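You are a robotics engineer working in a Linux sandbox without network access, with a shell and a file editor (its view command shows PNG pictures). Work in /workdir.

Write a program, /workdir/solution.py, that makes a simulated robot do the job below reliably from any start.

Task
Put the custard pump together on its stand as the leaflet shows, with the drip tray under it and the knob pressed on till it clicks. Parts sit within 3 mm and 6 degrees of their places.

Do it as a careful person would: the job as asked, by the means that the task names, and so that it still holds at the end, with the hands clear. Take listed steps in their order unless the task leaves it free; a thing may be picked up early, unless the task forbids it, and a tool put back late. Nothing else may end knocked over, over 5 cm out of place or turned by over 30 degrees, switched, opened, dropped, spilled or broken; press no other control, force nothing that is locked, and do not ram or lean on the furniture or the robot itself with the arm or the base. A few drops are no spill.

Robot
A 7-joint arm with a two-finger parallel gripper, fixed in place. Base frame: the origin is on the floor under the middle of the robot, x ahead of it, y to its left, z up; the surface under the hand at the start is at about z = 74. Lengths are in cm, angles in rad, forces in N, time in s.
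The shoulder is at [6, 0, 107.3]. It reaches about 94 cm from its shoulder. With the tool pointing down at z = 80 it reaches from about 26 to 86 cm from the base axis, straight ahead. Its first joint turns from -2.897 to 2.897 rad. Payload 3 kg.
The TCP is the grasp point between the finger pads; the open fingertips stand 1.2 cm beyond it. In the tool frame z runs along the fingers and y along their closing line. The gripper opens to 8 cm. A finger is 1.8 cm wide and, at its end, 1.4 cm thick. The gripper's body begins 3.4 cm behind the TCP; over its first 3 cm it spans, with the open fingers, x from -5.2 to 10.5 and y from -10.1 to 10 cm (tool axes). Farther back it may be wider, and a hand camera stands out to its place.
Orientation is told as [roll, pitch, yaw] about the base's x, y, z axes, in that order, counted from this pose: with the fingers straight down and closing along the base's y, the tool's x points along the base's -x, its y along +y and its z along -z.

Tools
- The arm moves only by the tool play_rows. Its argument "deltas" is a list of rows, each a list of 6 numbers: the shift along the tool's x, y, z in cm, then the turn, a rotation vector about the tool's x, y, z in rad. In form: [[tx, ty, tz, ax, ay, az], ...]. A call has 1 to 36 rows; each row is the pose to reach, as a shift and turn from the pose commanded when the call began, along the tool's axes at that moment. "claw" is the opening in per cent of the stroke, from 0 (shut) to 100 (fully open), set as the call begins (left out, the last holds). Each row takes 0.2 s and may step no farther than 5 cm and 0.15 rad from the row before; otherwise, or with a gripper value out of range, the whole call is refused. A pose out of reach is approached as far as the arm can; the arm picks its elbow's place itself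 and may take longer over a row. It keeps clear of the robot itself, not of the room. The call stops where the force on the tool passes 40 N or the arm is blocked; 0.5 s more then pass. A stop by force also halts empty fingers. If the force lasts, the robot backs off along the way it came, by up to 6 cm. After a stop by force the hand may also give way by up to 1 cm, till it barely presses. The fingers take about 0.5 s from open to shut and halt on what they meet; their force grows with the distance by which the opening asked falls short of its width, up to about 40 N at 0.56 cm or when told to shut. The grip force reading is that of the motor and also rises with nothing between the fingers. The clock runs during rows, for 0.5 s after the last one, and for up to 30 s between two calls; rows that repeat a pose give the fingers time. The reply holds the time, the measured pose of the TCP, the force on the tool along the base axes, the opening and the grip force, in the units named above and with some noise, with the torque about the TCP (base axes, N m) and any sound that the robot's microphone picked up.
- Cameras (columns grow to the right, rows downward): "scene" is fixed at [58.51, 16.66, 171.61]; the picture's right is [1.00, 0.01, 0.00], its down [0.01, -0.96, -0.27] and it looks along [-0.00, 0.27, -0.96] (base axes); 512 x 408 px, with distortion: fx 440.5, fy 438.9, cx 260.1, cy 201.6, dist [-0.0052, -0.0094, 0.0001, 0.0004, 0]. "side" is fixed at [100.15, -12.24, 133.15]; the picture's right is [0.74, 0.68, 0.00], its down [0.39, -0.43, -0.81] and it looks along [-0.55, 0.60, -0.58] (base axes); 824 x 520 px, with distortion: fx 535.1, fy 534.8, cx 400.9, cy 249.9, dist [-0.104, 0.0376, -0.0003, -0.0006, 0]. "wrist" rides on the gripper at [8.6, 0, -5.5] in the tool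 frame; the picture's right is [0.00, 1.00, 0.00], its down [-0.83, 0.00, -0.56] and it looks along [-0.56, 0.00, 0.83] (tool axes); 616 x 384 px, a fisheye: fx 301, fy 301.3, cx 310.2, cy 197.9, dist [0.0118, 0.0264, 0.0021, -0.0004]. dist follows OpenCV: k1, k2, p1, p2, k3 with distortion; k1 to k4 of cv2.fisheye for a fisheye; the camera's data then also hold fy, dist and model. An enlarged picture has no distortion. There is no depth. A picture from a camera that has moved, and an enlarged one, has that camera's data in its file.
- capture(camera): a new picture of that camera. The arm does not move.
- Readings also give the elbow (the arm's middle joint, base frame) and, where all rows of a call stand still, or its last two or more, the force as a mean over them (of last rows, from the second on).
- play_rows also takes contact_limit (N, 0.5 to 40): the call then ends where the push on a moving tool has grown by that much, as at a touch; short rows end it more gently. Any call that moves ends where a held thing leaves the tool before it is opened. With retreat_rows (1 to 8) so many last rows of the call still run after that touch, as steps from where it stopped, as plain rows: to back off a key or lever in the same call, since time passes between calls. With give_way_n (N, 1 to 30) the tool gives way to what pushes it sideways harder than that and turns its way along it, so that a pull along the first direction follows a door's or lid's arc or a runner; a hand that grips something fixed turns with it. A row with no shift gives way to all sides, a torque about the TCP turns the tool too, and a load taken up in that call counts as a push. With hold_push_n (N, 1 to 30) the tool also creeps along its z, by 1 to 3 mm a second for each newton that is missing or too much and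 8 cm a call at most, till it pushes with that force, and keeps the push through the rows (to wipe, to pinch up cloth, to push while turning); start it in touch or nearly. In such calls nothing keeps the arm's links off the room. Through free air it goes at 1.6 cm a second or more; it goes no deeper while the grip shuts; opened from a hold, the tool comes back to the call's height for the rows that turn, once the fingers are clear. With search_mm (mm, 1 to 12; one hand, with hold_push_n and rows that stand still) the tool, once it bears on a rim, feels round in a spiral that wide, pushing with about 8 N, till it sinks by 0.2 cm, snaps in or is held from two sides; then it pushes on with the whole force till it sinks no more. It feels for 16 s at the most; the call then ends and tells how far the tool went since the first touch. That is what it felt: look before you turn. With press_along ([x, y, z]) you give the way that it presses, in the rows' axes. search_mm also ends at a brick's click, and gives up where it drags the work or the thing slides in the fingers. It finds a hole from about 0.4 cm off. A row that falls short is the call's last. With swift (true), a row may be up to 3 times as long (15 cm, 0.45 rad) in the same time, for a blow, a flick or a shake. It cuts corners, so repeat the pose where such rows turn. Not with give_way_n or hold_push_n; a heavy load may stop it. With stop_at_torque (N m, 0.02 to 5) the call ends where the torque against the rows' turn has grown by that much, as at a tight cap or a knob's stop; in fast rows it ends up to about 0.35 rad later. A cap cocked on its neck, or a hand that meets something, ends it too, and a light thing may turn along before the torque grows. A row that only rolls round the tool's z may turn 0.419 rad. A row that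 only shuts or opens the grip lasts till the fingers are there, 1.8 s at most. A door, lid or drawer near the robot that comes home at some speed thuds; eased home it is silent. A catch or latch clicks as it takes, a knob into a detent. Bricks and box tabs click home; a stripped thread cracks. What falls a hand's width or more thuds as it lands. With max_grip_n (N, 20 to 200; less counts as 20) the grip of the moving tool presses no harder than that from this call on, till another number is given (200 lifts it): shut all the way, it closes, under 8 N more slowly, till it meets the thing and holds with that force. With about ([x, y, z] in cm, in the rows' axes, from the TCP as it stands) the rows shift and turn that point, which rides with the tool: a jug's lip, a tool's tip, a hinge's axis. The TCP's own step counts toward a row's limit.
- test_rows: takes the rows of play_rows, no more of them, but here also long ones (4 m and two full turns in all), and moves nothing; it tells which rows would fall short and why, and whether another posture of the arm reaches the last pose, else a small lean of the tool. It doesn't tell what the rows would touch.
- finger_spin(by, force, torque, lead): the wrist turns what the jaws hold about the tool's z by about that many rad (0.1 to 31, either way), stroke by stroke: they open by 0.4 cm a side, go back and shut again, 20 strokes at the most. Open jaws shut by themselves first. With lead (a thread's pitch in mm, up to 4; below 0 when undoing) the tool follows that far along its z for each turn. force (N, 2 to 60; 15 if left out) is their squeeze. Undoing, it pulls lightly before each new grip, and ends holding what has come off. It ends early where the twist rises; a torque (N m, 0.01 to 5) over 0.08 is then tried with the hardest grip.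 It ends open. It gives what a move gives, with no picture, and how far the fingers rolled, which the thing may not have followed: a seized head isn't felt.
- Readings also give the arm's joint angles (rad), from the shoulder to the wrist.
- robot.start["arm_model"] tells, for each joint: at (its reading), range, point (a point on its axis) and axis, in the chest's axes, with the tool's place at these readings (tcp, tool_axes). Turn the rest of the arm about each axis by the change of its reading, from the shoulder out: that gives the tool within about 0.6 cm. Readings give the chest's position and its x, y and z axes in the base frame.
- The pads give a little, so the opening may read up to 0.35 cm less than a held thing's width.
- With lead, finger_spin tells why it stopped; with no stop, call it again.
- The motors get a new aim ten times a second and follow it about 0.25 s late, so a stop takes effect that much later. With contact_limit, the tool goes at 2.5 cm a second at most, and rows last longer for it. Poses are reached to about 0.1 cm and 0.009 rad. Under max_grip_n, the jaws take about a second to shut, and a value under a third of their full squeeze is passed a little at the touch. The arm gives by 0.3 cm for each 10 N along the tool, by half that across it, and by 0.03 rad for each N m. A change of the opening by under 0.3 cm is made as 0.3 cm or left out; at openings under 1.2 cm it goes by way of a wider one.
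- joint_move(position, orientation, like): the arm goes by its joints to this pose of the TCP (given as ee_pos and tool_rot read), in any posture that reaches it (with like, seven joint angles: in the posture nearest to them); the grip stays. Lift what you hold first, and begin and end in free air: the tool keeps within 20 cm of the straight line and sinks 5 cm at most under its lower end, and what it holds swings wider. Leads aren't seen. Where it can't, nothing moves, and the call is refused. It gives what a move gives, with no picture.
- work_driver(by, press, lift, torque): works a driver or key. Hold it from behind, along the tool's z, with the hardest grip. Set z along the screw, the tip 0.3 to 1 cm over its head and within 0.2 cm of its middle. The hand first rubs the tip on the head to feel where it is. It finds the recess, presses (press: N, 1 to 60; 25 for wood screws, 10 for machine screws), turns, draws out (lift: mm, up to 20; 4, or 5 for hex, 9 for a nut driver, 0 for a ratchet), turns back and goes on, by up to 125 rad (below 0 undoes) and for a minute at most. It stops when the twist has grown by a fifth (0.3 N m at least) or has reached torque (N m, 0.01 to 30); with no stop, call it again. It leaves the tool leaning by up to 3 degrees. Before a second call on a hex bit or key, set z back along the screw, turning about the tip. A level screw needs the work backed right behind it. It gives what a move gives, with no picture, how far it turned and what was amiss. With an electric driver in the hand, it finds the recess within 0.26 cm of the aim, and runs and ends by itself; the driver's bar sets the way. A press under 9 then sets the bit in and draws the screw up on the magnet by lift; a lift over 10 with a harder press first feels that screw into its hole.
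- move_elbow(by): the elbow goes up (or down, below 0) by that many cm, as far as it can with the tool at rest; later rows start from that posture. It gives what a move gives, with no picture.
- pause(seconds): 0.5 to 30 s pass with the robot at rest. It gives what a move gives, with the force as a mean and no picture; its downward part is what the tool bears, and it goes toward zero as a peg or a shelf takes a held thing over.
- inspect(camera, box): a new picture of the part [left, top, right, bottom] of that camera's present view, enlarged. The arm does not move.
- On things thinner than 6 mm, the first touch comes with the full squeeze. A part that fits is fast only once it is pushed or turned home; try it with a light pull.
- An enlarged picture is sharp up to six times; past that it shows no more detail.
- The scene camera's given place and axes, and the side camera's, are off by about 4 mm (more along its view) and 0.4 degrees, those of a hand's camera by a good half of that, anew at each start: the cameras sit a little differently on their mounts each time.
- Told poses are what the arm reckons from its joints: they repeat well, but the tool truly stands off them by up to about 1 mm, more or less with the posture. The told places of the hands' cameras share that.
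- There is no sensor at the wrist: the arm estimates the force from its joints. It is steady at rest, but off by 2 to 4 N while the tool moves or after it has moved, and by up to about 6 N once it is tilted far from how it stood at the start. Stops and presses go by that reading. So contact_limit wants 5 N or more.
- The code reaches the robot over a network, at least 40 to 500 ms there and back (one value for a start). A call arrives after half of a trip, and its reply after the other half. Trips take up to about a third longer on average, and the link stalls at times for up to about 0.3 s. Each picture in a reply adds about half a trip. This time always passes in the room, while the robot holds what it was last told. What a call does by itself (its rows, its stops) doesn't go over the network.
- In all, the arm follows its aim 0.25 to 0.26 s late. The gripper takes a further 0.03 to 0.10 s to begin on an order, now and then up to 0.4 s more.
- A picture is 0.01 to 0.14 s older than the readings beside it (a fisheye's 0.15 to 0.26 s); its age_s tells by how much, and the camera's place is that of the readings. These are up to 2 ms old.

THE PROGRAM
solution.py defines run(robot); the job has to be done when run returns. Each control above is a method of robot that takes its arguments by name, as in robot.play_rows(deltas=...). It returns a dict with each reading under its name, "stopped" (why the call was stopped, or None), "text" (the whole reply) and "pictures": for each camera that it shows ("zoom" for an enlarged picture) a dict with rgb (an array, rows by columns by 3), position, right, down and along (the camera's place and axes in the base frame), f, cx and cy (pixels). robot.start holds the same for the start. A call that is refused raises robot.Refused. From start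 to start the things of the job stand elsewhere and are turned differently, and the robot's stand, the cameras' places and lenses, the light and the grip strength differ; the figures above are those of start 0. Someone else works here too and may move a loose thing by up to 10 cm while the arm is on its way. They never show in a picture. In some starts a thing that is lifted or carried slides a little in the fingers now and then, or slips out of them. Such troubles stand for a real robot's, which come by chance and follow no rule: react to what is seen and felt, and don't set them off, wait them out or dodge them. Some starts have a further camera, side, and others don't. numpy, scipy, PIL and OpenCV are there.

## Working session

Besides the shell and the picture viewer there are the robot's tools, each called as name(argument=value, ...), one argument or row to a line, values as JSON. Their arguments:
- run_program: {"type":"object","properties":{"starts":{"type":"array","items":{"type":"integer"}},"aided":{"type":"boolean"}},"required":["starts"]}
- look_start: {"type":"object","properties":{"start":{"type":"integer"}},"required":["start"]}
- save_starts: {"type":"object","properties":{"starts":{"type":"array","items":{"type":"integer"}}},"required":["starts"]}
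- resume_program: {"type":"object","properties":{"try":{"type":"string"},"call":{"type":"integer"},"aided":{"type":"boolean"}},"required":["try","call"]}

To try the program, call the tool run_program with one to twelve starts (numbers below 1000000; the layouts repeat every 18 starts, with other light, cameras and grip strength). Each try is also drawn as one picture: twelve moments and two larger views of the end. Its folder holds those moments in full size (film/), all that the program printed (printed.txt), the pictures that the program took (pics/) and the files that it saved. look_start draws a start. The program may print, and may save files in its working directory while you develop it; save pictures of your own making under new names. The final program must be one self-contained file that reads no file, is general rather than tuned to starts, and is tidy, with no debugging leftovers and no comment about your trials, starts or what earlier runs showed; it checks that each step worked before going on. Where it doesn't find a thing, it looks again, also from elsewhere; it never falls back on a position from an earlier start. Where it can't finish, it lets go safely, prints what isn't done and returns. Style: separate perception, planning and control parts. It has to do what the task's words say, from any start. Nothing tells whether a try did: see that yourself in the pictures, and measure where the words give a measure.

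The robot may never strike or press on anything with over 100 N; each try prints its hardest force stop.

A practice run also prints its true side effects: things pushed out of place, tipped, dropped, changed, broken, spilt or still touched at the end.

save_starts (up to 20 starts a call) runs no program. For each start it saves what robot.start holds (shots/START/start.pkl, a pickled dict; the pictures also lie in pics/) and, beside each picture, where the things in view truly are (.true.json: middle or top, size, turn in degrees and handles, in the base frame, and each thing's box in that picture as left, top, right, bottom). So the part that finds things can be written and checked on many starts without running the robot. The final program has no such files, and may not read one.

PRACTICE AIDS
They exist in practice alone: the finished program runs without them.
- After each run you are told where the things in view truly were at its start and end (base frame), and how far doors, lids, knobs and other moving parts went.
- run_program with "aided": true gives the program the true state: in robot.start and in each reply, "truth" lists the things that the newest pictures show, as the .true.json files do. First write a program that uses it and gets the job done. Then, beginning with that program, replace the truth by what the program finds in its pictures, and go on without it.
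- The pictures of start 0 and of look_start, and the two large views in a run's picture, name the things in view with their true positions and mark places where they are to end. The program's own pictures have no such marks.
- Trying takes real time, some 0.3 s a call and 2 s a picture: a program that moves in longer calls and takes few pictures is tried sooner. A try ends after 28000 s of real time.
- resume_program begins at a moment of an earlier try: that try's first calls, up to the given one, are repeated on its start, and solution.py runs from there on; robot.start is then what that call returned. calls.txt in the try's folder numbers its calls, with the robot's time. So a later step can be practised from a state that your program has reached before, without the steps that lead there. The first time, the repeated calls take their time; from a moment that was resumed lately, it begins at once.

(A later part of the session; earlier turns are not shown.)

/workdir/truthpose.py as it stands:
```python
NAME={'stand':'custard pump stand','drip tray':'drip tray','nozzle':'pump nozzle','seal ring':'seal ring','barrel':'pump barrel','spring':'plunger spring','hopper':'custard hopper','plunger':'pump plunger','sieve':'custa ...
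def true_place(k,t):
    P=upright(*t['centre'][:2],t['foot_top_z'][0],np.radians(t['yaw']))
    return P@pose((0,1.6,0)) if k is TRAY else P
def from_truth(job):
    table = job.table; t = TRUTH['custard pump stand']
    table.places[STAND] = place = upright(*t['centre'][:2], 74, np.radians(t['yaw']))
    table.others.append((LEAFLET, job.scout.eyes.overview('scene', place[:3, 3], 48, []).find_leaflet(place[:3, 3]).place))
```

View /tmp/m.jpg

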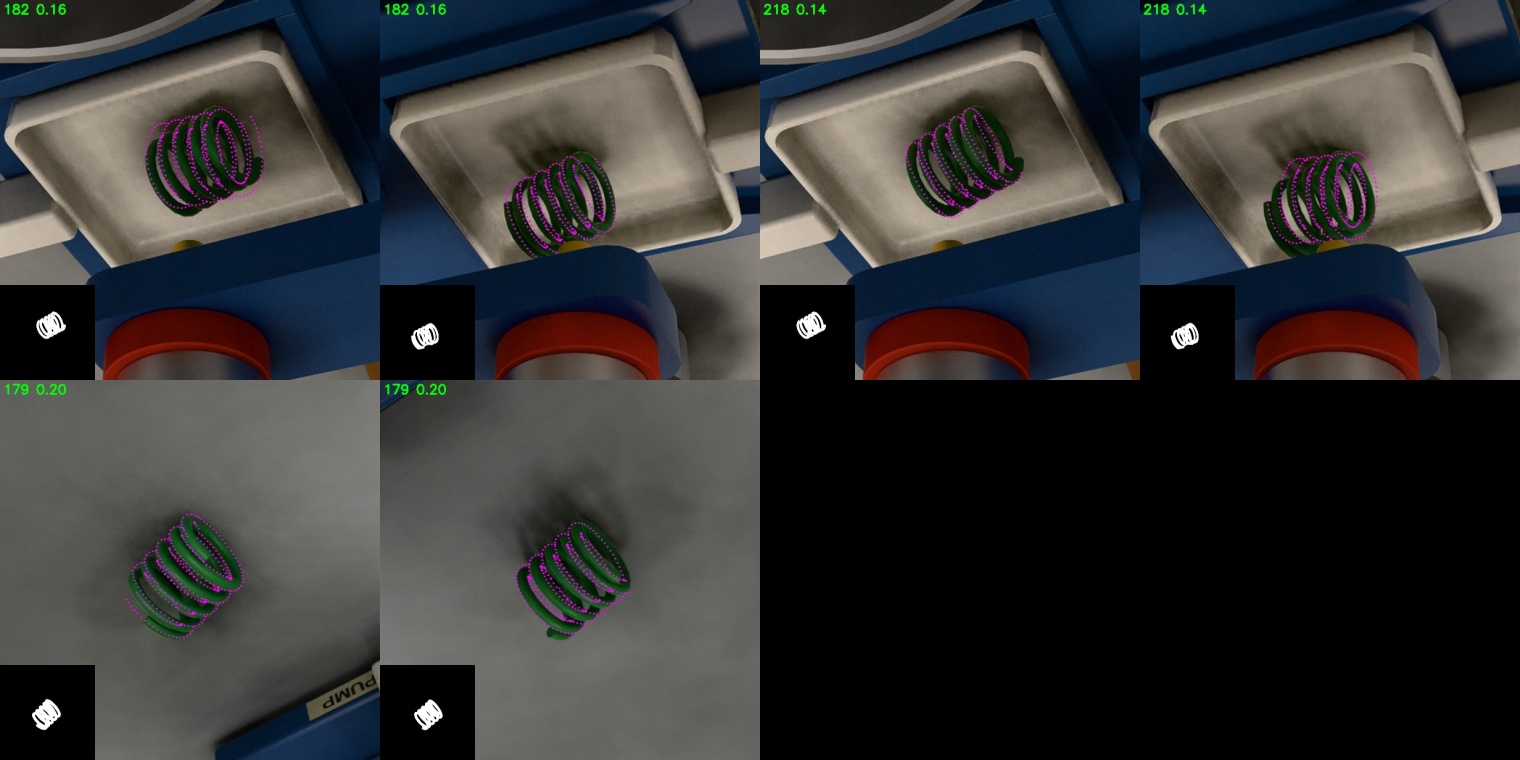

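```bash
cd /workdir && sed -n 159,195p src/b_shapes.py; grep -n "SPRING" src/*.py | cut -c1-150
```

```text
    def sleeve(self):
        """The tube that the turns fill."""
        inner = self.middle - self.wire
        return Turned([(inner, 0), (self.radius, 0), (self.radius, self.height), (inner, self.height)])

    def distance(self, points):
        return np.hypot(np.maximum(np.hypot(points[..., 0], points[..., 1]) - self.radius, 0),
                        np.maximum(np.abs(points[..., 2] - self.height / 2) - self.height / 2, 0))

    def contains(self, points):
        pitch = (self.height - 2 * self.wire) / self.turns
        phase = np.arctan2(points[..., 1], points[..., 0]) / (2 * np.pi)
        below = np.round((self.height - self.wire - points[..., 2]) / pitch + phase) - phase
        rise = points[..., 2] - (self.height - self.wire - below * pitch)
        out = np.hypot(points[..., 0], points[..., 1]) - self.middle
        return (below >= 0) & (below <= self.turns) & (np.hypot(out, rise) < self.wire - 0.025)

    def edges(self, eye, spacing):
        pitch = (self.height - 2 * self.wire) / self.turns
        below = np.arange(0, self.turns, spacing / (2 * np.pi * self.middle))
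        cosine, sine = np.cos(-2 * np.pi * below), np.sin(-2 * np.pi * below)
        core = np.c_[self.middle * cosine, self.middle * sine, self.height - self.wire - below * pitch]
        along = unit(np.c_[-sine, cosine, np.full(len(below), pitch / (2 * np.pi * self.middle))])
        aside = self.wire * unit(np.cross(along, eye - core))
        return np.vstack([core + aside, core - aside]), np.vstack([along, along])


class Built:
    """Several shapes, each at its own pose, that move as one."""

    def __init__(self, *members):
        self.members = [member if isinstance(member, tuple) else (member, np.eye(4)) for member in members]

    def distance(self, points):
        return np.min([shape.distance(carry(inverse(place), points)) for shape, place in self.members], axis=0)

    def contains(self, points):
src/c_parts.py:126:SPRING = Kind(
src/c_parts.py:170:STEPS = (TRAY, NOZZLE, RING, BARREL, SPRING, HOPPER, PLUNGER, SIEVE, LID, KNOB)
src/c_parts.py:176:FINDING_ORDER = (SIEVE, LID, HOLDER, PLUNGER, HOPPER, TRAY, RING, SPRING, KNOB, NOZZLE, BARREL)
src/h_eyes.py:102:    return 0.19 if kind is SPRING else 0.3
src/h_eyes.py:107:    spinning = kind is SPRING and is_upright(place)
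src/h_eyes.py:145:    rough = kind.shape.sleeve() if kind is SPRING else kind.shape
src/h_eyes.py:160:    if kind is SPRING:
src/h_eyes.py:169:        if best.score < clear_score(SPRING):
src/h_eyes.py:170:            middle = place @ pose(SPRING.rest.anchor * UP)
src/h_eyes.py:173:            found, _ = scan(views, SPRING.shape, guesses, np.eye(3)[:2], 0.3, 6, np.linspace(-0.3, 0.3, 7), 0.1)
src/h_eyes.py:175:            best = best_of([best, *(polish(views, SPRING.shape, start, slack, start) for start in starts)])
src/i_scout.py:258:        if kind is SPRING:
```

```bash
cd /workdir && ls && ls src && wc -l src/* && grep -n "class Coil" -A60 src/b_shapes.py
```

```text
L
S
bench_plan.py
bench_stand.py
bench_stand2.py
build.sh
debug_tail.py
devlib.py
exp_chord.py
exp_drop.py
exp_flip.py
exp_flip2.py
exp_flip3.py
exp_flip4.py
exp_intray.py
exp_plunger.py
exp_resume100.py
exp_resume86.py
exp_ring.py
exp_ring2.py
explib.py
final_042.py
final_062.py
gen_stand.py
leaflets.pkl
margins.py
measure.py
mkexp.sh
mont.py
mount0.npy
onstand.pkl
pics
ringexp.py
ringpicks.py
runs
shots
solution.py
src
src_062
src_before_flip
src_before_harden
src_before_tidy
start0
sub.py
t100.py
t_rim.py
t_sp.py
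test_cal.py
test_fallen.py
test_find.py
test_held.py
test_neigh.py
test_plan.py
tp2.py
tp3.py
tp4.py
tp_ring.py
tp_tray.py
truthlib.py
truthpose.py
why.py
why100.py
a_head.py
b_shapes.py
c_parts.py
c_robot.py
d_view.py
e_fit.py
f_find.py
g_table.py
h_eyes.py
i_scout.py
k_plan.py
m_arm.py
p_job.py
   102 src/a_head.py
   226 src/b_shapes.py
   204 src/c_parts.py
   101 src/c_robot.py
   143 src/d_view.py
   118 src/e_fit.py
   143 src/f_find.py
   157 src/g_table.py
   247 src/h_eyes.py
   268 src/i_scout.py
   527 src/k_plan.py
   128 src/m_arm.py
   274 src/p_job.py
  2638 total
147:class Coil:
148-    """A wire wound about z, ending above the x axis."""
149-
150-    middle: float
151-    wire: float
152-    height: float
153-    turns: float
154-
155-    @property
156-    def radius(self):
157-        return self.middle + self.wire
158-
159-    def sleeve(self):
160-        """The tube that the turns fill."""
161-        inner = self.middle - self.wire
162-        return Turned([(inner, 0), (self.radius, 0), (self.radius, self.height), (inner, self.height)])
163-
164-    def distance(self, points):
165-        return np.hypot(np.maximum(np.hypot(points[..., 0], points[..., 1]) - self.radius, 0),
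166-                        np.maximum(np.abs(points[..., 2] - self.height / 2) - self.height / 2, 0))
167-
168-    def contains(self, points):
169-        pitch = (self.height - 2 * self.wire) / self.turns
170-        phase = np.arctan2(points[..., 1], points[..., 0]) / (2 * np.pi)
171-        below = np.round((self.height - self.wire - points[..., 2]) / pitch + phase) - phase
172-        rise = points[..., 2] - (self.height - self.wire - below * pitch)
173-        out = np.hypot(points[..., 0], points[..., 1]) - self.middle
174-        return (below >= 0) & (below <= self.turns) & (np.hypot(out, rise) < self.wire - 0.025)
175-
176-    def edges(self, eye, spacing):
177-        pitch = (self.height - 2 * self.wire) / self.turns
178-        below = np.arange(0, self.turns, spacing / (2 * np.pi * self.middle))
179-        cosine, sine = np.cos(-2 * np.pi * below), np.sin(-2 * np.pi * below)
180-        core = np.c_[self.middle * cosine, self.middle * sine, self.height - self.wire - below * pitch]
181-        along = unit(np.c_[-sine, cosine, np.full(len(below), pitch / (2 * np.pi * self.middle))])
182-        aside = self.wire * unit(np.cross(along, eye - core))
183-        return np.vstack([core + aside, core - aside]), np.vstack([along, along])
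184-
185-
186-class Built:
187-    """Several shapes, each at its own pose, that move as one."""
188-
189-    def __init__(self, *members):
190-        self.members = [member if isinstance(member, tuple) else (member, np.eye(4)) for member in members]
191-
192-    def distance(self, points):
193-        return np.min([shape.distance(carry(inverse(place), points)) for shape, place in self.members], axis=0)
194-
195-    def contains(self, points):
196-        return np.any([shape.contains(carry(np.linalg.inv(place), points))
197-                       for shape, place in self.members], axis=0)
198-
199-    def edges(self, eye, spacing):
200-        points, directions = [], []
201-        for shape, place in self.members:
202-            at, along = shape.edges(carry(np.linalg.inv(place), eye), spacing)
203-            points.append(carry(place, at))
204-            directions.append(along @ place[:3, :3].T)
205-        return np.vstack(points), np.vstack(directions)
206-
207-
```

```bash
cd /workdir && diff -r src_062 src | head -500; cat test_fallen.py; cat build.sh; cat mkexp.sh; cat exp_intray.py
```

```text
diff -r src_062/c_parts.py src/c_parts.py
25a26
>     `leeway` is how much nearer than usual the hand may come to other things.
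33a35
>     leeway: float = 0.0
diff -r src_062/g_table.py src/g_table.py
62c62,72
<         return STEPS[len(self.fitted)]
---
>         return next(kind for kind in STEPS if kind not in self.fitted)
> 
>     def in_tray(self):
>         """The loose parts that lie in the tray, each with its place in the tray's axes."""
>         others = [kind for kind in self.loose() if kind is not TRAY and TRAY in self.places]
>         local = {kind: inverse(self.places[TRAY]) @ self.places[kind] for kind in others}
>         return {kind: place for kind, place in local.items() if np.abs(middle_of(kind.shape, place)).max() < 3.9}
> 
>     def touches_tray(self, kind):
>         points = carry(inverse(self.places[TRAY]) @ self.places[kind], skeleton(kind.shape))
>         return TRAY.shape.distance(points).min() < 0.5
100c110,115
<         return [(0.3 + self.on_pump(kind), point)] + [(0.5, seat + rise * UP) for rise in rises]
---
>         measured = self.on_pump(kind) or not is_upright(self.places[kind])
>         return [(0.3 + measured, point)] + [(0.5, seat + rise * UP) for rise in rises]
> 
>     def nooks(self):
>         """Leads to where a part would not show from afar: the tray under the stand's arm."""
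>         return [(0.25, carry(self.places[TRAY], 0.35 * UP))] if TRAY in self.fitted else []
diff -r src_062/h_eyes.py src/h_eyes.py
152c152
<     slack = np.array([0.5, 0.5, 0.4, 0.2, 0.2, 0.2])
---
>     slack, likeliest = np.array([0.5, 0.5, 0.4, 0.2, 0.2, 0.2]), found[:3]
161,162c161
<         return best_of(polish(views, kind.shape, start, np.array([0.1, 0.1, 0.15, 0.02, 0.02, 0.4]), start)
<                        for start in spun(place, 8))
---
>         return measure_turns(views, [place, *(min(ends(kind, match.place), key=lean) for match in likeliest)])
163a163,176
> 
> 
> def measure_turns(views, places):
>     """Fits the spring's turns at one rough place after another, until no doubt is left."""
>     best, slack = Match(None, -np.inf), np.array([0.1, 0.1, 0.15, 0.02, 0.02, 0.4])
>     for place in places:
>         if best.score < clear_score(SPRING):
>             middle = place @ pose(SPRING.rest.anchor * UP)
>             guesses = [guess for x, y in itertools.product(np.linspace(-0.24, 0.24, 5), repeat=2)
>                        for guess in spun(nudged(place, middle, np.array([0, 0, 0, x, y, 0])), 6)]
>             found, _ = scan(views, SPRING.shape, guesses, np.eye(3)[:2], 0.3, 6, np.linspace(-0.3, 0.3, 7), 0.1)
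>             starts = spun(place, 8) + [match.place for match in found]
>             best = best_of([best, *(polish(views, SPRING.shape, start, slack, start) for start in starts)])
>     return best
diff -r src_062/i_scout.py src/i_scout.py
10,11c10,11
<     def __init__(self, hints):
<         self.hints, self.leads, self.tried, self.best = hints, list(hints), [], Match(None, 0.0)
---
>     def __init__(self, hints, nooks):
>         self.hints, self.leads, self.tried, self.best = hints, hints + nooks, [], Match(None, 0.0)
76c76
<         searches = {kind: Search(table.hints(kind)) for kind in STEPS if kind not in found}
---
>         searches = {kind: Search(table.hints(kind), table.nooks()) for kind in STEPS if kind not in found}
231c231,232
<         Only the fingers' opening tells of the black knob in the hand's shadow, and of a lid that hangs by its skirt.
---
>         Only the fingers' opening tells of a part behind the stand's arm, of the black knob in the hand's shadow
>         and of a lid that hangs by its skirt.
235c236,238
<         load.lost = load.hold.squeeze_to > 0 and not ring_is_near(view, tool @ load.place)
---
>         stand = Built((STAND.shape, self.table.places[STAND]))
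>         screened = hidden(carry(tool, [PAD_PIVOT * UP]), view.eye, stand, 10.0).all()
>         load.lost = load.hold.squeeze_to > 0 and not screened and not ring_is_near(view, tool @ load.place)
237a241,242
>         if screened:
>             return
diff -r src_062/k_plan.py src/k_plan.py
69c69
< def easiest(table, options, opening, load=None):
---
> def easiest(table, options, opening, load=None, leeway=0.0):
79c79
<         costs[room.min(axis=0) < 0] = np.inf
---
>         costs[room.min(axis=0) < -leeway] = np.inf
167c167,170
<     """Two poses from which the hand camera sees, from different sides, a part that may rest at a point; best first."""
---
>     """Two poses from which the hand camera sees, from different sides, a part that may rest at a point; best first.
> 
>     It stands back to look under what covers the point.
>     """
171,172c174,177
<     for yaw in heading(point - SHOULDER) + np.arange(-1.6, 3.3, 0.4):
<         tools = within_reach([pose(over + lift * UP, tool_rotation(yaw)) for lift in (0, 4, 8, 13)])
---
>     covered = point[2] < table.level + 4 and hidden(points, point + 30 * UP, solids, 25.0).mean() > 0.3
>     yaws = heading(point - SHOULDER) + np.arange(-1.6, 3.3, 0.4)
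>     for yaw, back in itertools.product(yaws, (0, 6, 12) if covered else (0,)):
>         tools = within_reach([pose(over + lift * UP, tool_rotation(yaw)) @ pose((back, 0, 0)) for lift in (0, 4, 8, 13)])
177c182
<             choices.append((choice.cost + 30 * unseen.mean(), unit(lens.eye - point), choice.tools[0]))
---
>             choices.append((choice.cost + back + 30 * unseen.mean(), unit(lens.eye - point), choice.tools[0]))
229,233c234,244
<     if not on_pump or load.kind is not TRAY:
<         return within_reach([shifted(tool, (3.5 + on_pump * load.kind.seat.travel) * UP)], 0.3)
<     seat = table.seat(TRAY)
<     out = carry(inverse(seat), (tool @ load.place)[:3, 3])[1] - TRAY_WAYS[0][0][1]
<     return along(tool, [1.5 * UP, 1.5 * UP - out * seat[:3, 1]])
---
>     place, seat = tool @ load.place, table.seat(load.kind)
>     if on_pump and load.kind is TRAY:
>         if gap(place, seat)[0] < 0.3 and (way := way_in(table, load).tools) is not None:
>             return tool @ inverse(way[-1]) @ way[::-1]
>         out = carry(inverse(seat), place[:3, 3])[1] - TRAY_WAYS[0][0][1]
>         return along(tool, [1.5 * UP, 1.5 * UP - out * seat[:3, 1]])
>     lifted = within_reach([shifted(tool, (3.5 + on_pump * load.kind.seat.travel) * UP)], 0.3)
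>     if on_pump or robot_gaps(table, lifted, load.hold.width, load).min() > 0:
>         return lifted
>     ways = [along(tool, [lift * UP, lift * UP - LOOK_HEIGHT * tool[:3, 2]], 1.0) for lift in (1.6, 1.0, 0.5, 0.2)]
>     return max(ways, key=lambda way: np.minimum(robot_gaps(table, way, load.hold.width, load), 0).sum())
317c328,342
< def grips(table, kind):
---
> def slanted_grips(kind, place):
>     """The same for a part in a tight spot: from any side of its axis, if need be with the fingertips alone."""
>     holds = [replace(hold, leeway=0.15) for hold in kind.rest.holds if not any(hold.point[:2])]
>     for bite, hold, end, side in itertools.product((0.8, 0.35), holds, ends(kind, place), (0, np.pi)):
>         tilts, asides = ((0,), (0, 0.45, -0.45)) if hold.crosswise else (np.radians(np.arange(-90, 91, 15)), (0,))
>         for tilt, aside in itertools.product(tilts, asides):
>             rotation = tool_rotation(side + np.pi / 2 * hold.crosswise, tilt)
>             grip = pose(hold.point, turn([0, np.pi / 2, 0]) @ rotation) @ pose((aside, 0, bite - FINGERTIP))
>             tools = [tool for spot in spun(end, 48) if (tool := spot @ grip)[2, 2] < -np.cos(STEEPEST)]
>             if tools:
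>                 yield (8 + 6 * (1 - bite + abs(aside)), Load(kind, hold, inverse(grip)),
>                        [approach(tool, -tool[:3, 2]) for tool in tools])
> 
> 
> def plain_grips(table, kind):
325,327c350,356
<     """The easiest of the options; where room is short, with the fingers opened less."""
<     for price, hold in ((0, load.hold), (2, load.hold.tight())):
<         if (choice := easiest(table, options, hold.opening)).tools is not None:
---
>     """The easiest option that pinches no rim or rail too; where room is short, with the fingers opened less."""
>     options = np.array(options)
>     walls = table.solids(without=[kind for kind in table.places if kind not in (STAND, TRAY) or kind is load.kind])
>     room = gaps(placed(hand_balls(load.hold.width), options[:, -1]), walls, -np.inf).min(axis=0)
>     options = options[room > -0.05 - load.hold.leeway]
>     for price, hold in ((0, load.hold), (2, load.hold.tight())) if len(options) else ():
>         if (choice := easiest(table, options, hold.opening, leeway=hold.leeway)).tools is not None:
331a361,370
> def graspable(table, kind):
>     """Whether the hand can get to a loose part in one of the plain ways."""
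>     return any(way_to_grip(table, load, options).load for _, load, options in plain_grips(table, kind))
> 
> 
> def grips(table, kind):
>     place = table.places[kind]
>     return plain_grips(table, kind) if is_upright(place) or graspable(table, kind) else slanted_grips(kind, place)
> 
> 
334c373
<     return filter(None, (way_to_grip(table, load, options).load for _, load, options in grips(table, kind)))
---
>     return list(filter(None, (way_to_grip(table, load, options).load for _, load, options in grips(table, kind))))
409,412d447
< def graspable(table, kind):
<     return any(possible_loads(table, kind))
< 
< 
421c456
<     loads = list(possible_loads(table, moved))
---
>     loads = possible_loads(table, moved)
435c470,471
<     It is let go where it rights itself, or toppled if it is on its head, or laid so that it can be fitted from there.
---
>     It is let go where it rights itself, or toppled if it is on its head, or brought out of a tight spot,
>     or laid so that it can be fitted from there.
437c473
<     loads = list(possible_loads(table, kind))
---
>     loads = possible_loads(table, kind)
442a479,480
>     if spot is None and (kind in table.in_tray() or not graspable(table, kind)):
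>         return first_spot(table, kind, loads, lying_spots(table, kind))
457a496,501
> def better_spot(table, kind, limit):
>     """Where to move a fallen part so that it stands, or at least lies better, or None."""
>     spot = set_aside(table, kind, kind, limit)
>     return lay_better(table, kind) if spot is None and not is_upright(table.places[kind]) else spot
> 
> 
459a504,508
>     for stray in table.in_tray():
>         if (spot := better_spot(table, stray, limit)) is not None:
>             return stray, spot
>         if TRAY in table.fitted and (spot := set_aside(table.without(stray), TRAY, TRAY, 2 * limit)) is not None:
>             return TRAY, spot
466,468c515,516
<     if not is_upright(table.places[kind]):
<         if (spot := set_aside(table, kind, kind, limit)) is not None or (spot := lay_better(table, kind)) is not None:
<             return kind, spot
---
>     if not is_upright(table.places[kind]) and (spot := better_spot(table, kind, limit)) is not None:
>         return kind, spot
diff -r src_062/p_job.py src/p_job.py
23c23
<         """Takes a part in the way that suits what follows."""
---
>         """Takes a part in the way that suits what follows. A tray that it lies against has to be checked anew."""
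34a35,36
>         if not on_pump and TRAY in table.fitted and table.touches_tray(kind):
>             table.fitted.remove(TRAY)
68a71
>         """Moves a part to a spot on the table; the tray takes along what has fallen into it."""
69a73,75
>         strays = table.in_tray() if kind is TRAY else {}
>         table.places = {other: place for other, place in table.places.items() if other not in strays}
>         table.fitted = [other for other in table.fitted if other is not kind]
79a86,89
>         for stray, inside in strays.items():
>             table.places[stray] = table.places[TRAY] @ inside
>             self.scout.examined.add(TRAY)
>             self.scout.survey(stray)
exec(open('/workdir/devlib.py').read())
ims=[]
for arg in sys.argv[1:]:
    run,*sel=arg.split(':')
    for d in records(run,'fallen'):
        n=d['views'][0]['n']
        if sel and str(n) not in sel and d['kind'].split()[-1] not in sel: continue
        k=KINDS[d['kind']]; views=load_views(run,d); t0=time.time()
        m=measure_fallen(views,k,d['point'],d['level']); t=d['truth']
        print(run,n,k.name,'%.2f (was %.2f)'%(m.score,d['score']),'lead off %.1f'%np.linalg.norm(d['point'][:2]-t['centre'][:2]),'err',err(k,m.place,t),'tilt %.0f/%s'%(np.degrees(lean(m.place)),t['tilt']),'%.0fs'%(time.time()-t0),flush=True)
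        for i,v in enumerate(views):
            im=draw(v,k.shape,m.place,'%d %.2f'%(n,m.score)); h=cv2.resize(np.uint8(255*v.heed),None,fx=.25,fy=.25); im[-h.shape[0]:,:h.shape[1]]=h[...,None]
            f='/tmp/tf_%s_%d_%d.jpg'%(run,n,i); cv2.imwrite(f,im); ims.append(f)
import subprocess; subprocess.run(['python3','/workdir/mont.py','/tmp/m.jpg','4','380']+ims[:16])
#!/bin/bash
cd /workdir
cat src/*.py > solution.py
if [ "$1" != final ]; then cat truthpose.py debug_tail.py >> solution.py; fi
python3 -c "import ast;ast.parse(open('solution.py').read())" && wc -l solution.py
#!/bin/bash
cd /workdir; cat src/*.py truthpose.py debug_tail.py > solution.py; cat >> solution.py <<F

$(cat $1)
F
python3 -c "import ast;ast.parse(open('solution.py').read())"
def _run(robot):
    job = Job(robot); table = job.table; scout = job.scout; arm = job.arm
    rng = np.random.default_rng(int(abs(robot.start['ee_pos'][0] * 1000 + robot.start['pictures']['scene']['f'] * 10)))
    kind = [NOZZLE, RING, SPRING][rng.integers(3)]
    scout.find_stand(); scout.survey(); scout.calibrate()
    scout.find_stand = lambda: None
    state = dict(stage=0)
    adv = job.advance
    def advance():
        if state['stage'] == 0 and not preparation(table, TRAY, AWKWARD):
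            job.handled = kind
            if kind is not RING and is_upright(table.places[kind]):
                loads = possible_loads(table, kind)
            for _ in range(40):
                point = carry(table.places[TRAY], np.r_[rng.uniform(-1.0, 1.0, 2), 0.45 if kind is RING else 0.9])
                spot = resting(kind, point, 0 if kind is RING else 1.3, rng.uniform(0, 6.28))
                if first_spot(table, kind, possible_loads(table, kind), [spot], 40) is not None: break
            print('PLANTING', kind.name)
            job.pick(kind, lambda rest, load: way_down(rest, load, spot))
            tools = way_down(table, arm.load, spot).tools
            job.put_down(tools)
            del table.places[kind]; state['stage'] = 1; return
        if state['stage'] == 1 and table.next_part() is kind:
            table.places[kind] = upright(*(table.centre() + rng.normal(0, 6, 3))[:2], table.level); job.handled = kind; state['stage'] = 2
            raise Trouble('PLANTED part lost')
        if kind in table.fitted: raise Impasse('test over')
        adv()
    job.advance = advance
    try: job.assemble()
    except (Impasse, *job.troubles) as reason: print(f"Stopping: {reason}.")
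    job.withdraw(); print('The pump', kind.name, [k.name for k in table.fitted])
```

```bash
cd /workdir && cat src/h_eyes.py src/e_fit.py; cat devlib.py; grep -n "SPRING" src/*.py
```

```text
# ======================================================================================
# Perception: taking pictures and measuring single things
# ======================================================================================

class Eyes:
    """The cameras, with the corrections found for their mounts."""

    def __init__(self, robot, arm):
        self.robot, self.arm = robot, arm
        self.lenses = robot.start["pictures"]
        self.mounts = {camera: np.eye(4) for camera in self.lenses}
        self.fixed = [camera for camera in ("scene", "side") if camera in self.lenses]
        self.on_tool = inverse(arm.tool) @ View(self.lenses["wrist"]).told

    def lens(self, camera, tool=None):
        """A view without a fresh picture, for working out what a camera would show."""
        view = View(self.lenses[camera], self.mounts[camera])
        if camera == "wrist":
            view.camera = (self.arm.tool if tool is None else tool) @ self.on_tool @ self.mounts[camera]
        return view

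    def hand_lens(self, tool):
        return self.lens("wrist", tool)

    def zoom(self, camera, points, margin, solids=()):
        """An enlarged view of points, with a margin in cm round them; solids and fingers may hide some of it."""
        lens, centre = self.lens(camera), np.mean(points, axis=0)
        pixels = np.clip(lens.project(points), 0, lens.size)
        low, high = pixels.min(axis=0), pixels.max(axis=0)
        half = np.clip((high - low).max() / 2 + margin * lens.scale(centre), 24, lens.size.min() / 2)
        middle = np.clip((low + high) / 2, half, lens.size - half)
        box = np.int32(np.r_[middle - half, middle + half]).tolist()
        view = View(self.robot.inspect(camera=camera, box=box)["pictures"]["zoom"], self.mounts[camera])
        ray = centre + np.outer(np.arange(0, 25, 1.5), unit(view.eye - centre))
        near = [(shape, place) for shape, place in [*solids, *finger_screens(self.arm.width, self.arm.tool)]
                if shape.distance(carry(inverse(place), ray)).min() < 7.5]
        view.screens = Built(*near) if near else None
        return view

    def close(self, camera, shape, place, margin, solids=()):
        return self.zoom(camera, carry(place, skeleton(shape)), margin, solids)

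    def realign(self, camera, shift):
        """Corrects a fixed camera whose findings were off by a shift."""
        view = self.lens(camera)
        self.mounts[camera] = inverse(view.told) @ shifted(view.camera, shift)

    def whole(self, camera):
        return View(self.robot.capture(camera=camera)["pictures"][camera], self.mounts[camera])

    def overview(self, camera, centre, radius, solids):
        """A fresh map of the table without what the robot and the known solids hide."""
        overview, tool = Overview(self.whole(camera), centre, radius), self.arm.tool
        if camera != "wrist":
            overview.blank(np.vstack([Posture(tool[None]).balls()[0], placed(hand_balls(STROKE), tool[None])[0]]))
        for shape, place in solids + finger_screens(self.arm.width, tool):
            overview.cover(shape, place)
        return overview

    def find(self, camera, overview, kind, before=None):
        """Where the kind stands, or None. A new place has to hold up in an enlarged picture."""
        matches = [match for match in overview.find(kind) if match.score > 0.7 * kind.look.least]
        if before is not None and any(same_place(kind, match.place, before) for match in matches):
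            return before
        confirmed = []
        for match in matches:
            if match.score > matches[0].score - 0.2 or not confirmed:
                view = self.close(camera, kind.shape, match.place, 2.5)
                near = Overview(view, match.place[:3, 3], 4 + 2 * kind.look.outer, overview.grey)
                rivals = [found.score for rival in rivals_of(kind) for found in near.find(rival, 1)
                          if gap(found.place, match.place)[0] < 2.5]
                confirmed += [found for found in near.find(kind, 1) if found.score > max([kind.look.least, *rivals])]
        return best_of(confirmed).place if confirmed else None

    def find_in_holder(self, camera, holder):
        """The plunger's place in either of the holder's pockets, or None."""
        places = [place @ pose(POCKET) for place in spun(holder, 2)]
        view = self.zoom(camera, np.vstack([carry(place, skeleton(PLUNGER.shape)) for place in places]), 1.5)
        matches = []
        for place in places:
            view.screens = Built((HOLDER.shape, place @ pose(-POCKET)))
            matches.append(measure_resting(view, PLUNGER, place, 0.3))
        best = best_of(matches)
        return upright(*best.place[:3, 3], heading(best.place[:3, 3] - holder[:3, 3])) if best.score > 0.15 else None


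def rivals_of(kind):
    """The other kinds that it could be taken for."""
    return [other for other in (*STEPS, TARTLET) if other is not kind and other.look.colour == kind.look.colour
            and abs(other.look.outer - kind.look.outer) < 1.5]


def same_place(kind, first, second):
    distance, angle = gap(first, second)
    return distance < 0.9 and lean(second) < 0.2 and (kind is not TRAY or angle < 0.1)


def clear_score(kind):
    """The score of a fit that leaves no doubt; the spring's thin turns never score as well as solid edges."""
    return 0.19 if kind is SPRING else 0.3


def measure_resting(view, kind, place, span):
    """Fits a thing that rests as it did at a place, but may have been shifted along the table."""
    spinning = kind is SPRING and is_upright(place)
    turning = 0.4 if spinning else 0.1 * (kind.look.turns > 1 or not is_upright(place))
    return locate(view, kind.shape, spun(place, 8 if spinning else 1), span, np.array([1, 1, 0.03, 0, 0, turning]))


def is_gone(view, kind, place):
    """Whether a view shows a thing's place well, and no such thing there."""
    middle = carry(inverse(view.camera), middle_of(kind.shape, place))
    return (np.linalg.norm(middle) < 30 and unit(middle)[2] > 0.6
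            and Tracing(view, kind.shape, place).share > (0.2 if kind is STAND else 0.5)
            and measure_resting(view, kind, place, 1.0).score < 0.5 * clear_score(kind))


def attitudes(kind, point, step):
    """Places of a part at a point, with its axis pointing every way; more finely for the ways it rests by itself."""
    leans = [(angle, step) for angle in np.arange(step, (0.53 if kind.rest.reversible else 0.97) * np.pi, step)]
    leans += [(np.radians(own), step / 2) for own in kind.rest.leans]
    places = [resting(kind, point, angle, yaw) for angle, apart in leans
              for yaw in np.linspace(0, 2 * np.pi, int(2 * np.pi * np.sin(angle) / apart) + 1, endpoint=False)]
    return [spot for place in places if lean(place) < 0.6 for spot in spun(place, 36)] if kind is TRAY else places


def plausible(views, kind, shape, place, level):
    """A fit scored by the edges that show; less where it is hidden, lies within other things or is not held up."""
    tracings = [Tracing(view, shape, place) for view in views]
    shares = np.array([tracing.share for tracing in tracings])
    scores = np.array([tracing.agreement(place, place[None], 1.5)[0] for tracing in tracings])
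    points = carry(place, skeleton(shape))
    room = np.min([points[:, 2] - level] + [view.screens.distance(points) for view in views if view.screens], axis=0)
    feet = np.float32(points[room < 0.45, :2])
    weight = carry(place, kind.rest.anchor * UP)[:2].tolist()
    overhang = -cv2.pointPolygonTest(cv2.convexHull(feet), weight, True) if len(feet) else np.inf
    return Match(place, scores @ shares / np.maximum(shares, 0.6).sum() - 0.2 * max(-room.min() - 0.35, 0)
                 - 0.08 * ramp(overhang, 0.5, 1.5))


def measure_fallen(views, kind, point, level):
    """Fits a part that may stand, lie or lean in any way near a point."""
    rough = kind.shape.sleeve() if kind is SPRING else kind.shape
    reach = np.linalg.norm(skeleton(rough) - kind.rest.anchor * UP, axis=1).max()
    pitch = 0.3 if reach < 4 else 0.5
    for view in views:
        view.heed = Overview(view, point, reach + 4).colours[kind.rest.colour.replace("white", "steel")]
    guesses = attitudes(kind, point, np.clip(2.2 * pitch / reach, 0.15, 0.3))
    found, step = scan(views, rough, guesses, np.eye(3)[:2], 3.0, keep=24, lifts=(0, 0.7, 1.4, 2.1), pitch=pitch)
    slack, likeliest = np.array([0.5, 0.5, 0.4, 0.2, 0.2, 0.2]), found[:3]
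    for keep in (5, 1):
        places = [polish(views, rough, match.place, slack, pose(middle_of(rough, match.place)), 2 + 1.5 * step).place
                  for match in found]
        found = ranked(plausible(views, kind, rough, place, level) for place in places)[:keep]
    place = min(ends(kind, found[0].place), key=lean)
    if lean(place) < 0.07 and place[2, 3] < level + 0.25:
        place = upright(*middle_of(rough, place)[:2], level, heading(place[:, 0])) @ pose(-bounds(rough)[0] * [1, 1, 0])
    if kind is SPRING:
        return measure_turns(views, [place, *(min(ends(kind, match.place), key=lean) for match in likeliest)])
    return Match(place, found[0].score)


def measure_turns(views, places):
    """Fits the spring's turns at one rough place after another, until no doubt is left."""
    best, slack = Match(None, -np.inf), np.array([0.1, 0.1, 0.15, 0.02, 0.02, 0.4])
    for place in places:
        if best.score < clear_score(SPRING):
            middle = place @ pose(SPRING.rest.anchor * UP)
            guesses = [guess for x, y in itertools.product(np.linspace(-0.24, 0.24, 5), repeat=2)
                       for guess in spun(nudged(place, middle, np.array([0, 0, 0, x, y, 0])), 6)]
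            found, _ = scan(views, SPRING.shape, guesses, np.eye(3)[:2], 0.3, 6, np.linspace(-0.3, 0.3, 7), 0.1)
            starts = spun(place, 8) + [match.place for match in found]
            best = best_of([best, *(polish(views, SPRING.shape, start, slack, start) for start in starts)])
    return best


def measure_held(view, load, tool):
    """Fits a part in the hand, which may have slid along the pads or swung between them."""
    shape = load.shape()
    if load.seen is None:
        return polish([view], shape, tool @ load.place, np.array([0.1, 0.1, 0.1, 0.01, 0.012, 0.004]), tool, 12.0)
    start, sagging = tool @ load.seen.place, load.kind is HOPPER
    sideways = 0.0 if load.hold.snug else 0.1
    near = polish([view], shape, start, np.array([sideways, 0.01, 0.1, 0.01 * sagging, 0.012, 0]), tool, 12.0)
    if near.score > 0.85 * max(load.seen.score, clear_score(load.kind)):
        return near
    pads = tool @ pose(PAD_PIVOT * UP)
    swung = [nudged(start, pads, np.array([0, 0, 0, sag, swing, 0])) for sag in ((0, -0.06, 0.06) if sagging else (0,))
             for swing in (0, -0.07, 0.07, -0.15, 0.15, -0.3, 0.3, -0.5, 0.5)]
    slid, _ = scan([view], shape, [shifted(place, -0.8 * UP) for place in swung], tool[:3, [0, 2]].T, 1.2, keep=5)
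    slack = np.array([0.08, 0.02 + 0.1 * sagging, 0.08, 0.05 * sagging, 0.05, 0.03 * sagging])
    fits = [polish([view], shape, place, slack, pads, 10.0) for place in swung[:5] + [match.place for match in slid]]
    shown = Tracing(view, shape, start).share + 1e-6

    def merit(fit):
        slide, swing = gap(pads, fit.place @ inverse(start) @ pads)
        in_view = min(1.25 * Tracing(view, shape, fit.place).share / shown, 1)
        return fit.score * in_view - 0.1 * min(slide, 0.6) - 0.25 * swing

    far = max(fits, key=merit)
    return far if merit(far) > near.score + 0.04 else near


def measure_seated(view, kind, seat):
    """Fits a part that is at its seat or has stuck on the way there."""
    if kind is TRAY:
        on_rails = [nudged(seat, seat, np.array([0, 0, 0.3, 0, roll, 0])) for roll in (-0.075, 0.075)]
        found, step = scan([view], kind.shape, [seat, *on_rails], seat[:3, :2].T, 0.8, keep=6)
        slack = np.array([0.2, 0.2, 0.05, 0.02, 0.01, 0.03])
    else:
        leaning = 0.1 if kind is PLUNGER else 0.0
        places = np.array([nudged(seat, seat, np.array([0, 0, rise, x, y, 0]))
                           for x, y in itertools.product(np.arange(-leaning, leaning + 0.01, 0.02), repeat=2)
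                           for rise in np.arange(-1.0, kind.seat.travel + 0.5, 0.08)])
        scores = Tracing(view, kind.shape, seat).agreement(seat, places, 3.0)
        found, step = [Match(places[scores.argmax()], 0.0), Match(seat, 0.0)], 4.0
        slack = np.array([0.08, 0.08, 0.3, 0.04, 0.04, 0])
    return best_of(polish([view], kind.shape, match.place, slack, pose(match.place[:3, 3]), 2 + 1.5 * step)
                   for match in found)


def measure_rod(view, place):
    """Fits the plunger, which may lean about its foot."""
    foot = pose(place[:3, 3])
    guesses = np.array([foot @ pose(rotation=turn([x, y, 0]))
                        for x, y in itertools.product(np.arange(-0.12, 0.13, 0.01), repeat=2)])
    start = guesses[Tracing(view, PLUNGER.shape, foot).agreement(foot, guesses, 4.0).argmax()]
    return polish([view], PLUNGER.shape, start, np.array([0.1, 0.1, 0.03, 0.05, 0.05, 0]), foot, 10.0)


def colour_shares(view, colour, place, radii):
    """For circles round a pose's z axis, how much of each shows a colour."""
    rays = np.array([spot[:3, 0] for spot in spun(place, 36)])
    pixels = view.project(place[:3, 3] + np.array(radii)[:, None, None] * rays)
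    return sample(colour_maps(view.rgb, np.full(3, 100))[colour], pixels).mean(axis=1)


def ring_is_near(view, place):
    return colour_shares(view, "red", place @ pose(0.4 * UP), [0.5, 1.0, 1.5]).max() > 0.15


def spring_is_in(view, barrel):
    """Whether the barrel's mouth shows green, with none of it standing over the rim."""
    *mouth, rim = colour_shares(view, "green", barrel @ pose(BARREL.shape.height * UP), [0.4, 0.7, 1.0, 1.55])
    return np.mean(mouth) > 0.3 and rim < 0.1


@dataclass
class Match:
    place: np.ndarray
    score: float


def nudged(place, frame, motion):
    """The pose after a small shift and turn (six numbers) in the axes of `frame`."""
    return frame @ pose(motion[:3], turn(motion[3:])) @ inverse(frame) @ place


def edge_pull(tracing, edges, place, frame, reach):
    """The normal equations of the small motion that brings traced points onto the edges found for them."""
    found, normals, weights = edges
    pixels = tracing.pixels(place)
    errors = np.sum((pixels - found) * normals, axis=1)
    slopes = np.array([np.sum((tracing.pixels(nudged(place, frame, 1e-4 * motion)) - pixels) * normals, axis=1) / 1e-4
                       for motion in np.eye(6)])
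    weighted = slopes * weights * 25 / len(pixels) / ((0.4 * reach) ** 2 + errors ** 2)
    return weighted @ slopes.T, -weighted @ errors


def polish(views, shape, start, slack, frame, reach=6.0):
    """Slides a shape onto the pictures' edges. `slack` is the spread allowed to each of its six motions."""
    slack, place, tracings = np.maximum(slack, 1e-6), start, []
    for stage, span in enumerate(np.maximum(reach * 0.62 ** np.arange(6), 2.0)):
        if stage % 2 == 0:
            tracings = [tracing for view in views if len((tracing := Tracing(view, shape, place)).points) >= 12]
        if not tracings:
            return Match(place, 0.0)
        edges = [tracing.nearest_edges(place, span) for tracing in tracings]
        for _ in range(3):
            stiffness, pull = map(sum, zip(*(edge_pull(*pair, place, frame, span) for pair in zip(tracings, edges))))
            moved = inverse(frame) @ place @ inverse(start) @ frame
            strain = np.clip(np.r_[moved[:3, 3], turn_vector(moved)] / slack, -30, 30)
            step = np.linalg.solve(stiffness * np.outer(slack, slack) + np.eye(6), pull * slack - strain)
            place = nudged(place, frame, step * slack)
    scores = [tracing.agreement(place, place[None], np.clip(tracing.view.scale(place[:3, 3]) / 40, 1.0, 2.0))[0]
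              for tracing in tracings]
    return Match(place, float(sum(scores) / len(views)))


def ranked(matches):
    return sorted(matches, key=lambda match: -match.score)


def best_of(matches):
    return ranked(matches)[0]


def scan(views, shape, guesses, directions, span, keep=3, lifts=(0,), pitch=None):
    """Tries each guess on a grid of shifts along two directions, at each of the lifts.

    Gives the best poses and the grid's step in pixels.
    """
    scale = views[0].scale(guesses[0][:3, 3])
    count = int(span / pitch + 0.5 if pitch else np.clip(span * scale / 1.5, 2, 18 if len(guesses) < 4 else 9))
    steps = np.linspace(-span, span, 2 * count + 1)
    shifts = np.array(list(itertools.product(steps, steps, lifts))) @ np.vstack([directions, UP])
    step = span / count * scale
    found = []
    for guess in guesses:
        others = np.repeat(guess[None], len(shifts), axis=0)
        others[:, :3, 3] += shifts
        scores = sum(Tracing(view, shape, guess, 140 // len(views)).agreement(guess, others, max(0.6 * step, 1.0))
                     for view in views)
        for _ in range(2):
            best = scores.argmax()
            found.append(Match(others[best].copy(), float(scores[best])))
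            scores[np.linalg.norm(shifts - shifts[best], axis=1) < 2.5 * span / count] = -1
    return ranked(found)[:keep], step


def locate(view, shape, guesses, span, slack):
    """The best pose of a shape near the guesses, which may be off by `span` along the table."""
    found, step = scan([view], shape, guesses, np.eye(3)[:2], span)
    return best_of(polish([view], shape, match.place, slack, pose(middle_of(shape, match.place)), 2 + 1.5 * step)
                   for match in found)


def spun(place, turns):
    return [place @ upright(0, 0, 0, 2 * np.pi * index / turns) for index in range(turns)]


def calibrate(views, shape, places, level):
    """The hand camera's mount and the true pose of a round thing, from its views from several sides.

    The last number tells by how much the views still disagree.
    """
    start = pose([*np.median([place[:2, 3] for place in places], axis=0), level], places[0][:3, :3])
    spread = np.r_[np.full(3, 0.25), np.full(3, 0.004), 2.0, 2.0, 0.08, 0.004, np.full(3 * len(views), 0.035)]

    def unpack(values):
        return (pose(values[:3], turn(values[3:6])),
                [shifted(start, values[6:9] + wobble) for wobble in values[10:].reshape(-1, 3)])

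    values = np.zeros(len(spread))
    for reach in (5.0, 3.0, 2.0, 2.0):
        tracings = [Tracing(view, shape, place) for view, place in zip(views, places)]
        edges = [tracing.nearest_edges(place, reach) for tracing, place in zip(tracings, places)]

        def residuals(scaled):
            correction, spots = unpack(scaled * spread)
            errors = [scaled]
            for tracing, (found, normals, weights), spot in zip(tracings, edges, spots):
                points = tracing.points * (1 + scaled[9] * spread[9])
                local = carry(inverse(tracing.view.told @ correction) @ spot, points)
                error = np.sum((tracing.view.pixels(local) - found) * normals, axis=1)
                errors.append(0.3 * weights * np.arcsinh(error / 0.7))
            return np.concatenate(errors)

        values = least_squares(residuals, values, max_nfev=30).x
        mount, places = unpack(values * spread)
        for view in views:
            view.camera = view.told @ mount
    return mount, shifted(start, (values * spread)[6:9]), np.abs((values * spread)[10:]).max()
import glob,sys,time,pickle
sys.path.insert(0,'/workdir')
SRC=''.join(open(f).read() for f in sorted(glob.glob('/workdir/src/*.py')))
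exec(compile(SRC,'/tmp/all.py','exec')); open('/tmp/all.py','w').write(SRC)
from truthlib import truth,start
import mont
np.set_printoptions(precision=2,suppress=True,linewidth=170)
exec(open('/workdir/truthpose.py').read())
def leaflets():
    try: return pickle.load(open('/workdir/leaflets.pkl','rb'))
    except Exception:
        L=[]
        for s in range(18):
            c=np.array(truth(s)['custard pump stand']['centre']); c[2]=74
            L.append(Overview(View(start(s)['pictures']['scene']),c,48).find_leaflet(c).place)
        pickle.dump(L,open('/workdir/leaflets.pkl','wb')); return L
def truth_table(s):
    import json
    T=truth(s); places={k:true_place(k,T[NAME[k.name]]) for k in (STAND,)+STEPS}; places[HOLDER]=places[PLUNGER]@pose(-POCKET)
    tarts={tuple(t['centre']) for f in glob.glob(f'/workdir/shots/{s}/pics/*.true.json') for t in json.load(open(f))['things'] if t['name']=='tartlet'}
    t=Table(74.,places,[],[(LEAFLET,leaflets()[s])]+[(TARTLET.shape,upright(c[0],c[1],74)) for c in tarts]+[(UNDER_TARTLET,upright(c[0],c[1],74)) for c in tarts]); t.note_ground(); return t
def loadpic(f):
    import json
    d=json.load(open(f[:-3]+'json')); d['rgb']=cv2.imread(f)[:,:,::-1].copy(); return d
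def draw(view,shape,place,tag=''):
    im=view.rgb[:,:,::-1].copy()
    for u in Tracing(view,shape,place).pixels(place): cv2.circle(im,tuple(np.int32(np.round(u*16))),14,(255,0,255),-1,cv2.LINE_AA,4)
    cv2.putText(im,tag,(5,22),0,.7,(0,255,0),2); return im
KINDS={k.name:k for k in (STAND,HOLDER,TARTLET)+STEPS}
def load_views(run,d):
    out=[]
    for v in d['views']:
        view=View(loadpic(picfiles(run)[v['n']]),v['mount'])
        if v['screens']:
            view.screens=Built(*[(({'leaflet':LEAFLET,'under':UNDER_TARTLET}.get(s) or KINDS[s].shape) if isinstance(s,str) else Slab(*s),p) for s,p in v['screens']])
        out.append(view)
    return out
def records(run,fn): return [d for d in pickle.load(open('/workdir/runs/%s/fits.pkl'%run,'rb')) if d['fn']==fn]
def err(kind,place,t):
    c=carry(place,[0,-1.6*(kind is TRAY),0.9 if kind is TRAY else kind.shape.height/2])
    return c-t['centre']

@cache
def picfiles(run):
    import re
    ns=[int(m) for m in re.findall(r'#(\d+) (?:inspect|capture)',open('/workdir/runs/%s/log.txt'%run).read())]
    fs=sorted((f for f in glob.glob('/workdir/runs/%s/pics/*.png'%run) if '/000_' not in f),key=lambda f:int(f.split('/')[-1].split('_')[0]))
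    return dict(zip(ns,fs[-len(ns):]))
def recal(run,xy,kind=None):
    kind=kind or LID; views=[];places=[upright(*xy,74)]
    for f in sorted(glob.glob('/workdir/runs/%s/pics/0[2-7]?_zoom.png'%run)):
        v=View(loadpic(f))
        if v.eye[2]>105: continue
        m=locate(v,kind.shape,places[-1:],1.8,np.array([1,1,.3,0,0,0]))
        if m.score>.25: views.append(v); places.append(m.place)
        if len(views)==7: break
    return calibrate(views,kind.shape,places[1:],74.)[0]
src/c_parts.py:126:SPRING = Kind(
src/c_parts.py:170:STEPS = (TRAY, NOZZLE, RING, BARREL, SPRING, HOPPER, PLUNGER, SIEVE, LID, KNOB)
src/c_parts.py:176:FINDING_ORDER = (SIEVE, LID, HOLDER, PLUNGER, HOPPER, TRAY, RING, SPRING, KNOB, NOZZLE, BARREL)
src/h_eyes.py:102:    return 0.19 if kind is SPRING else 0.3
src/h_eyes.py:107:    spinning = kind is SPRING and is_upright(place)
src/h_eyes.py:145:    rough = kind.shape.sleeve() if kind is SPRING else kind.shape
src/h_eyes.py:160:    if kind is SPRING:
src/h_eyes.py:169:        if best.score < clear_score(SPRING):
src/h_eyes.py:170:            middle = place @ pose(SPRING.rest.anchor * UP)
src/h_eyes.py:173:            found, _ = scan(views, SPRING.shape, guesses, np.eye(3)[:2], 0.3, 6, np.linspace(-0.3, 0.3, 7), 0.1)
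src/h_eyes.py:175:            best = best_of([best, *(polish(views, SPRING.shape, start, slack, start) for start in starts)])
src/i_scout.py:258:        if kind is SPRING:
```

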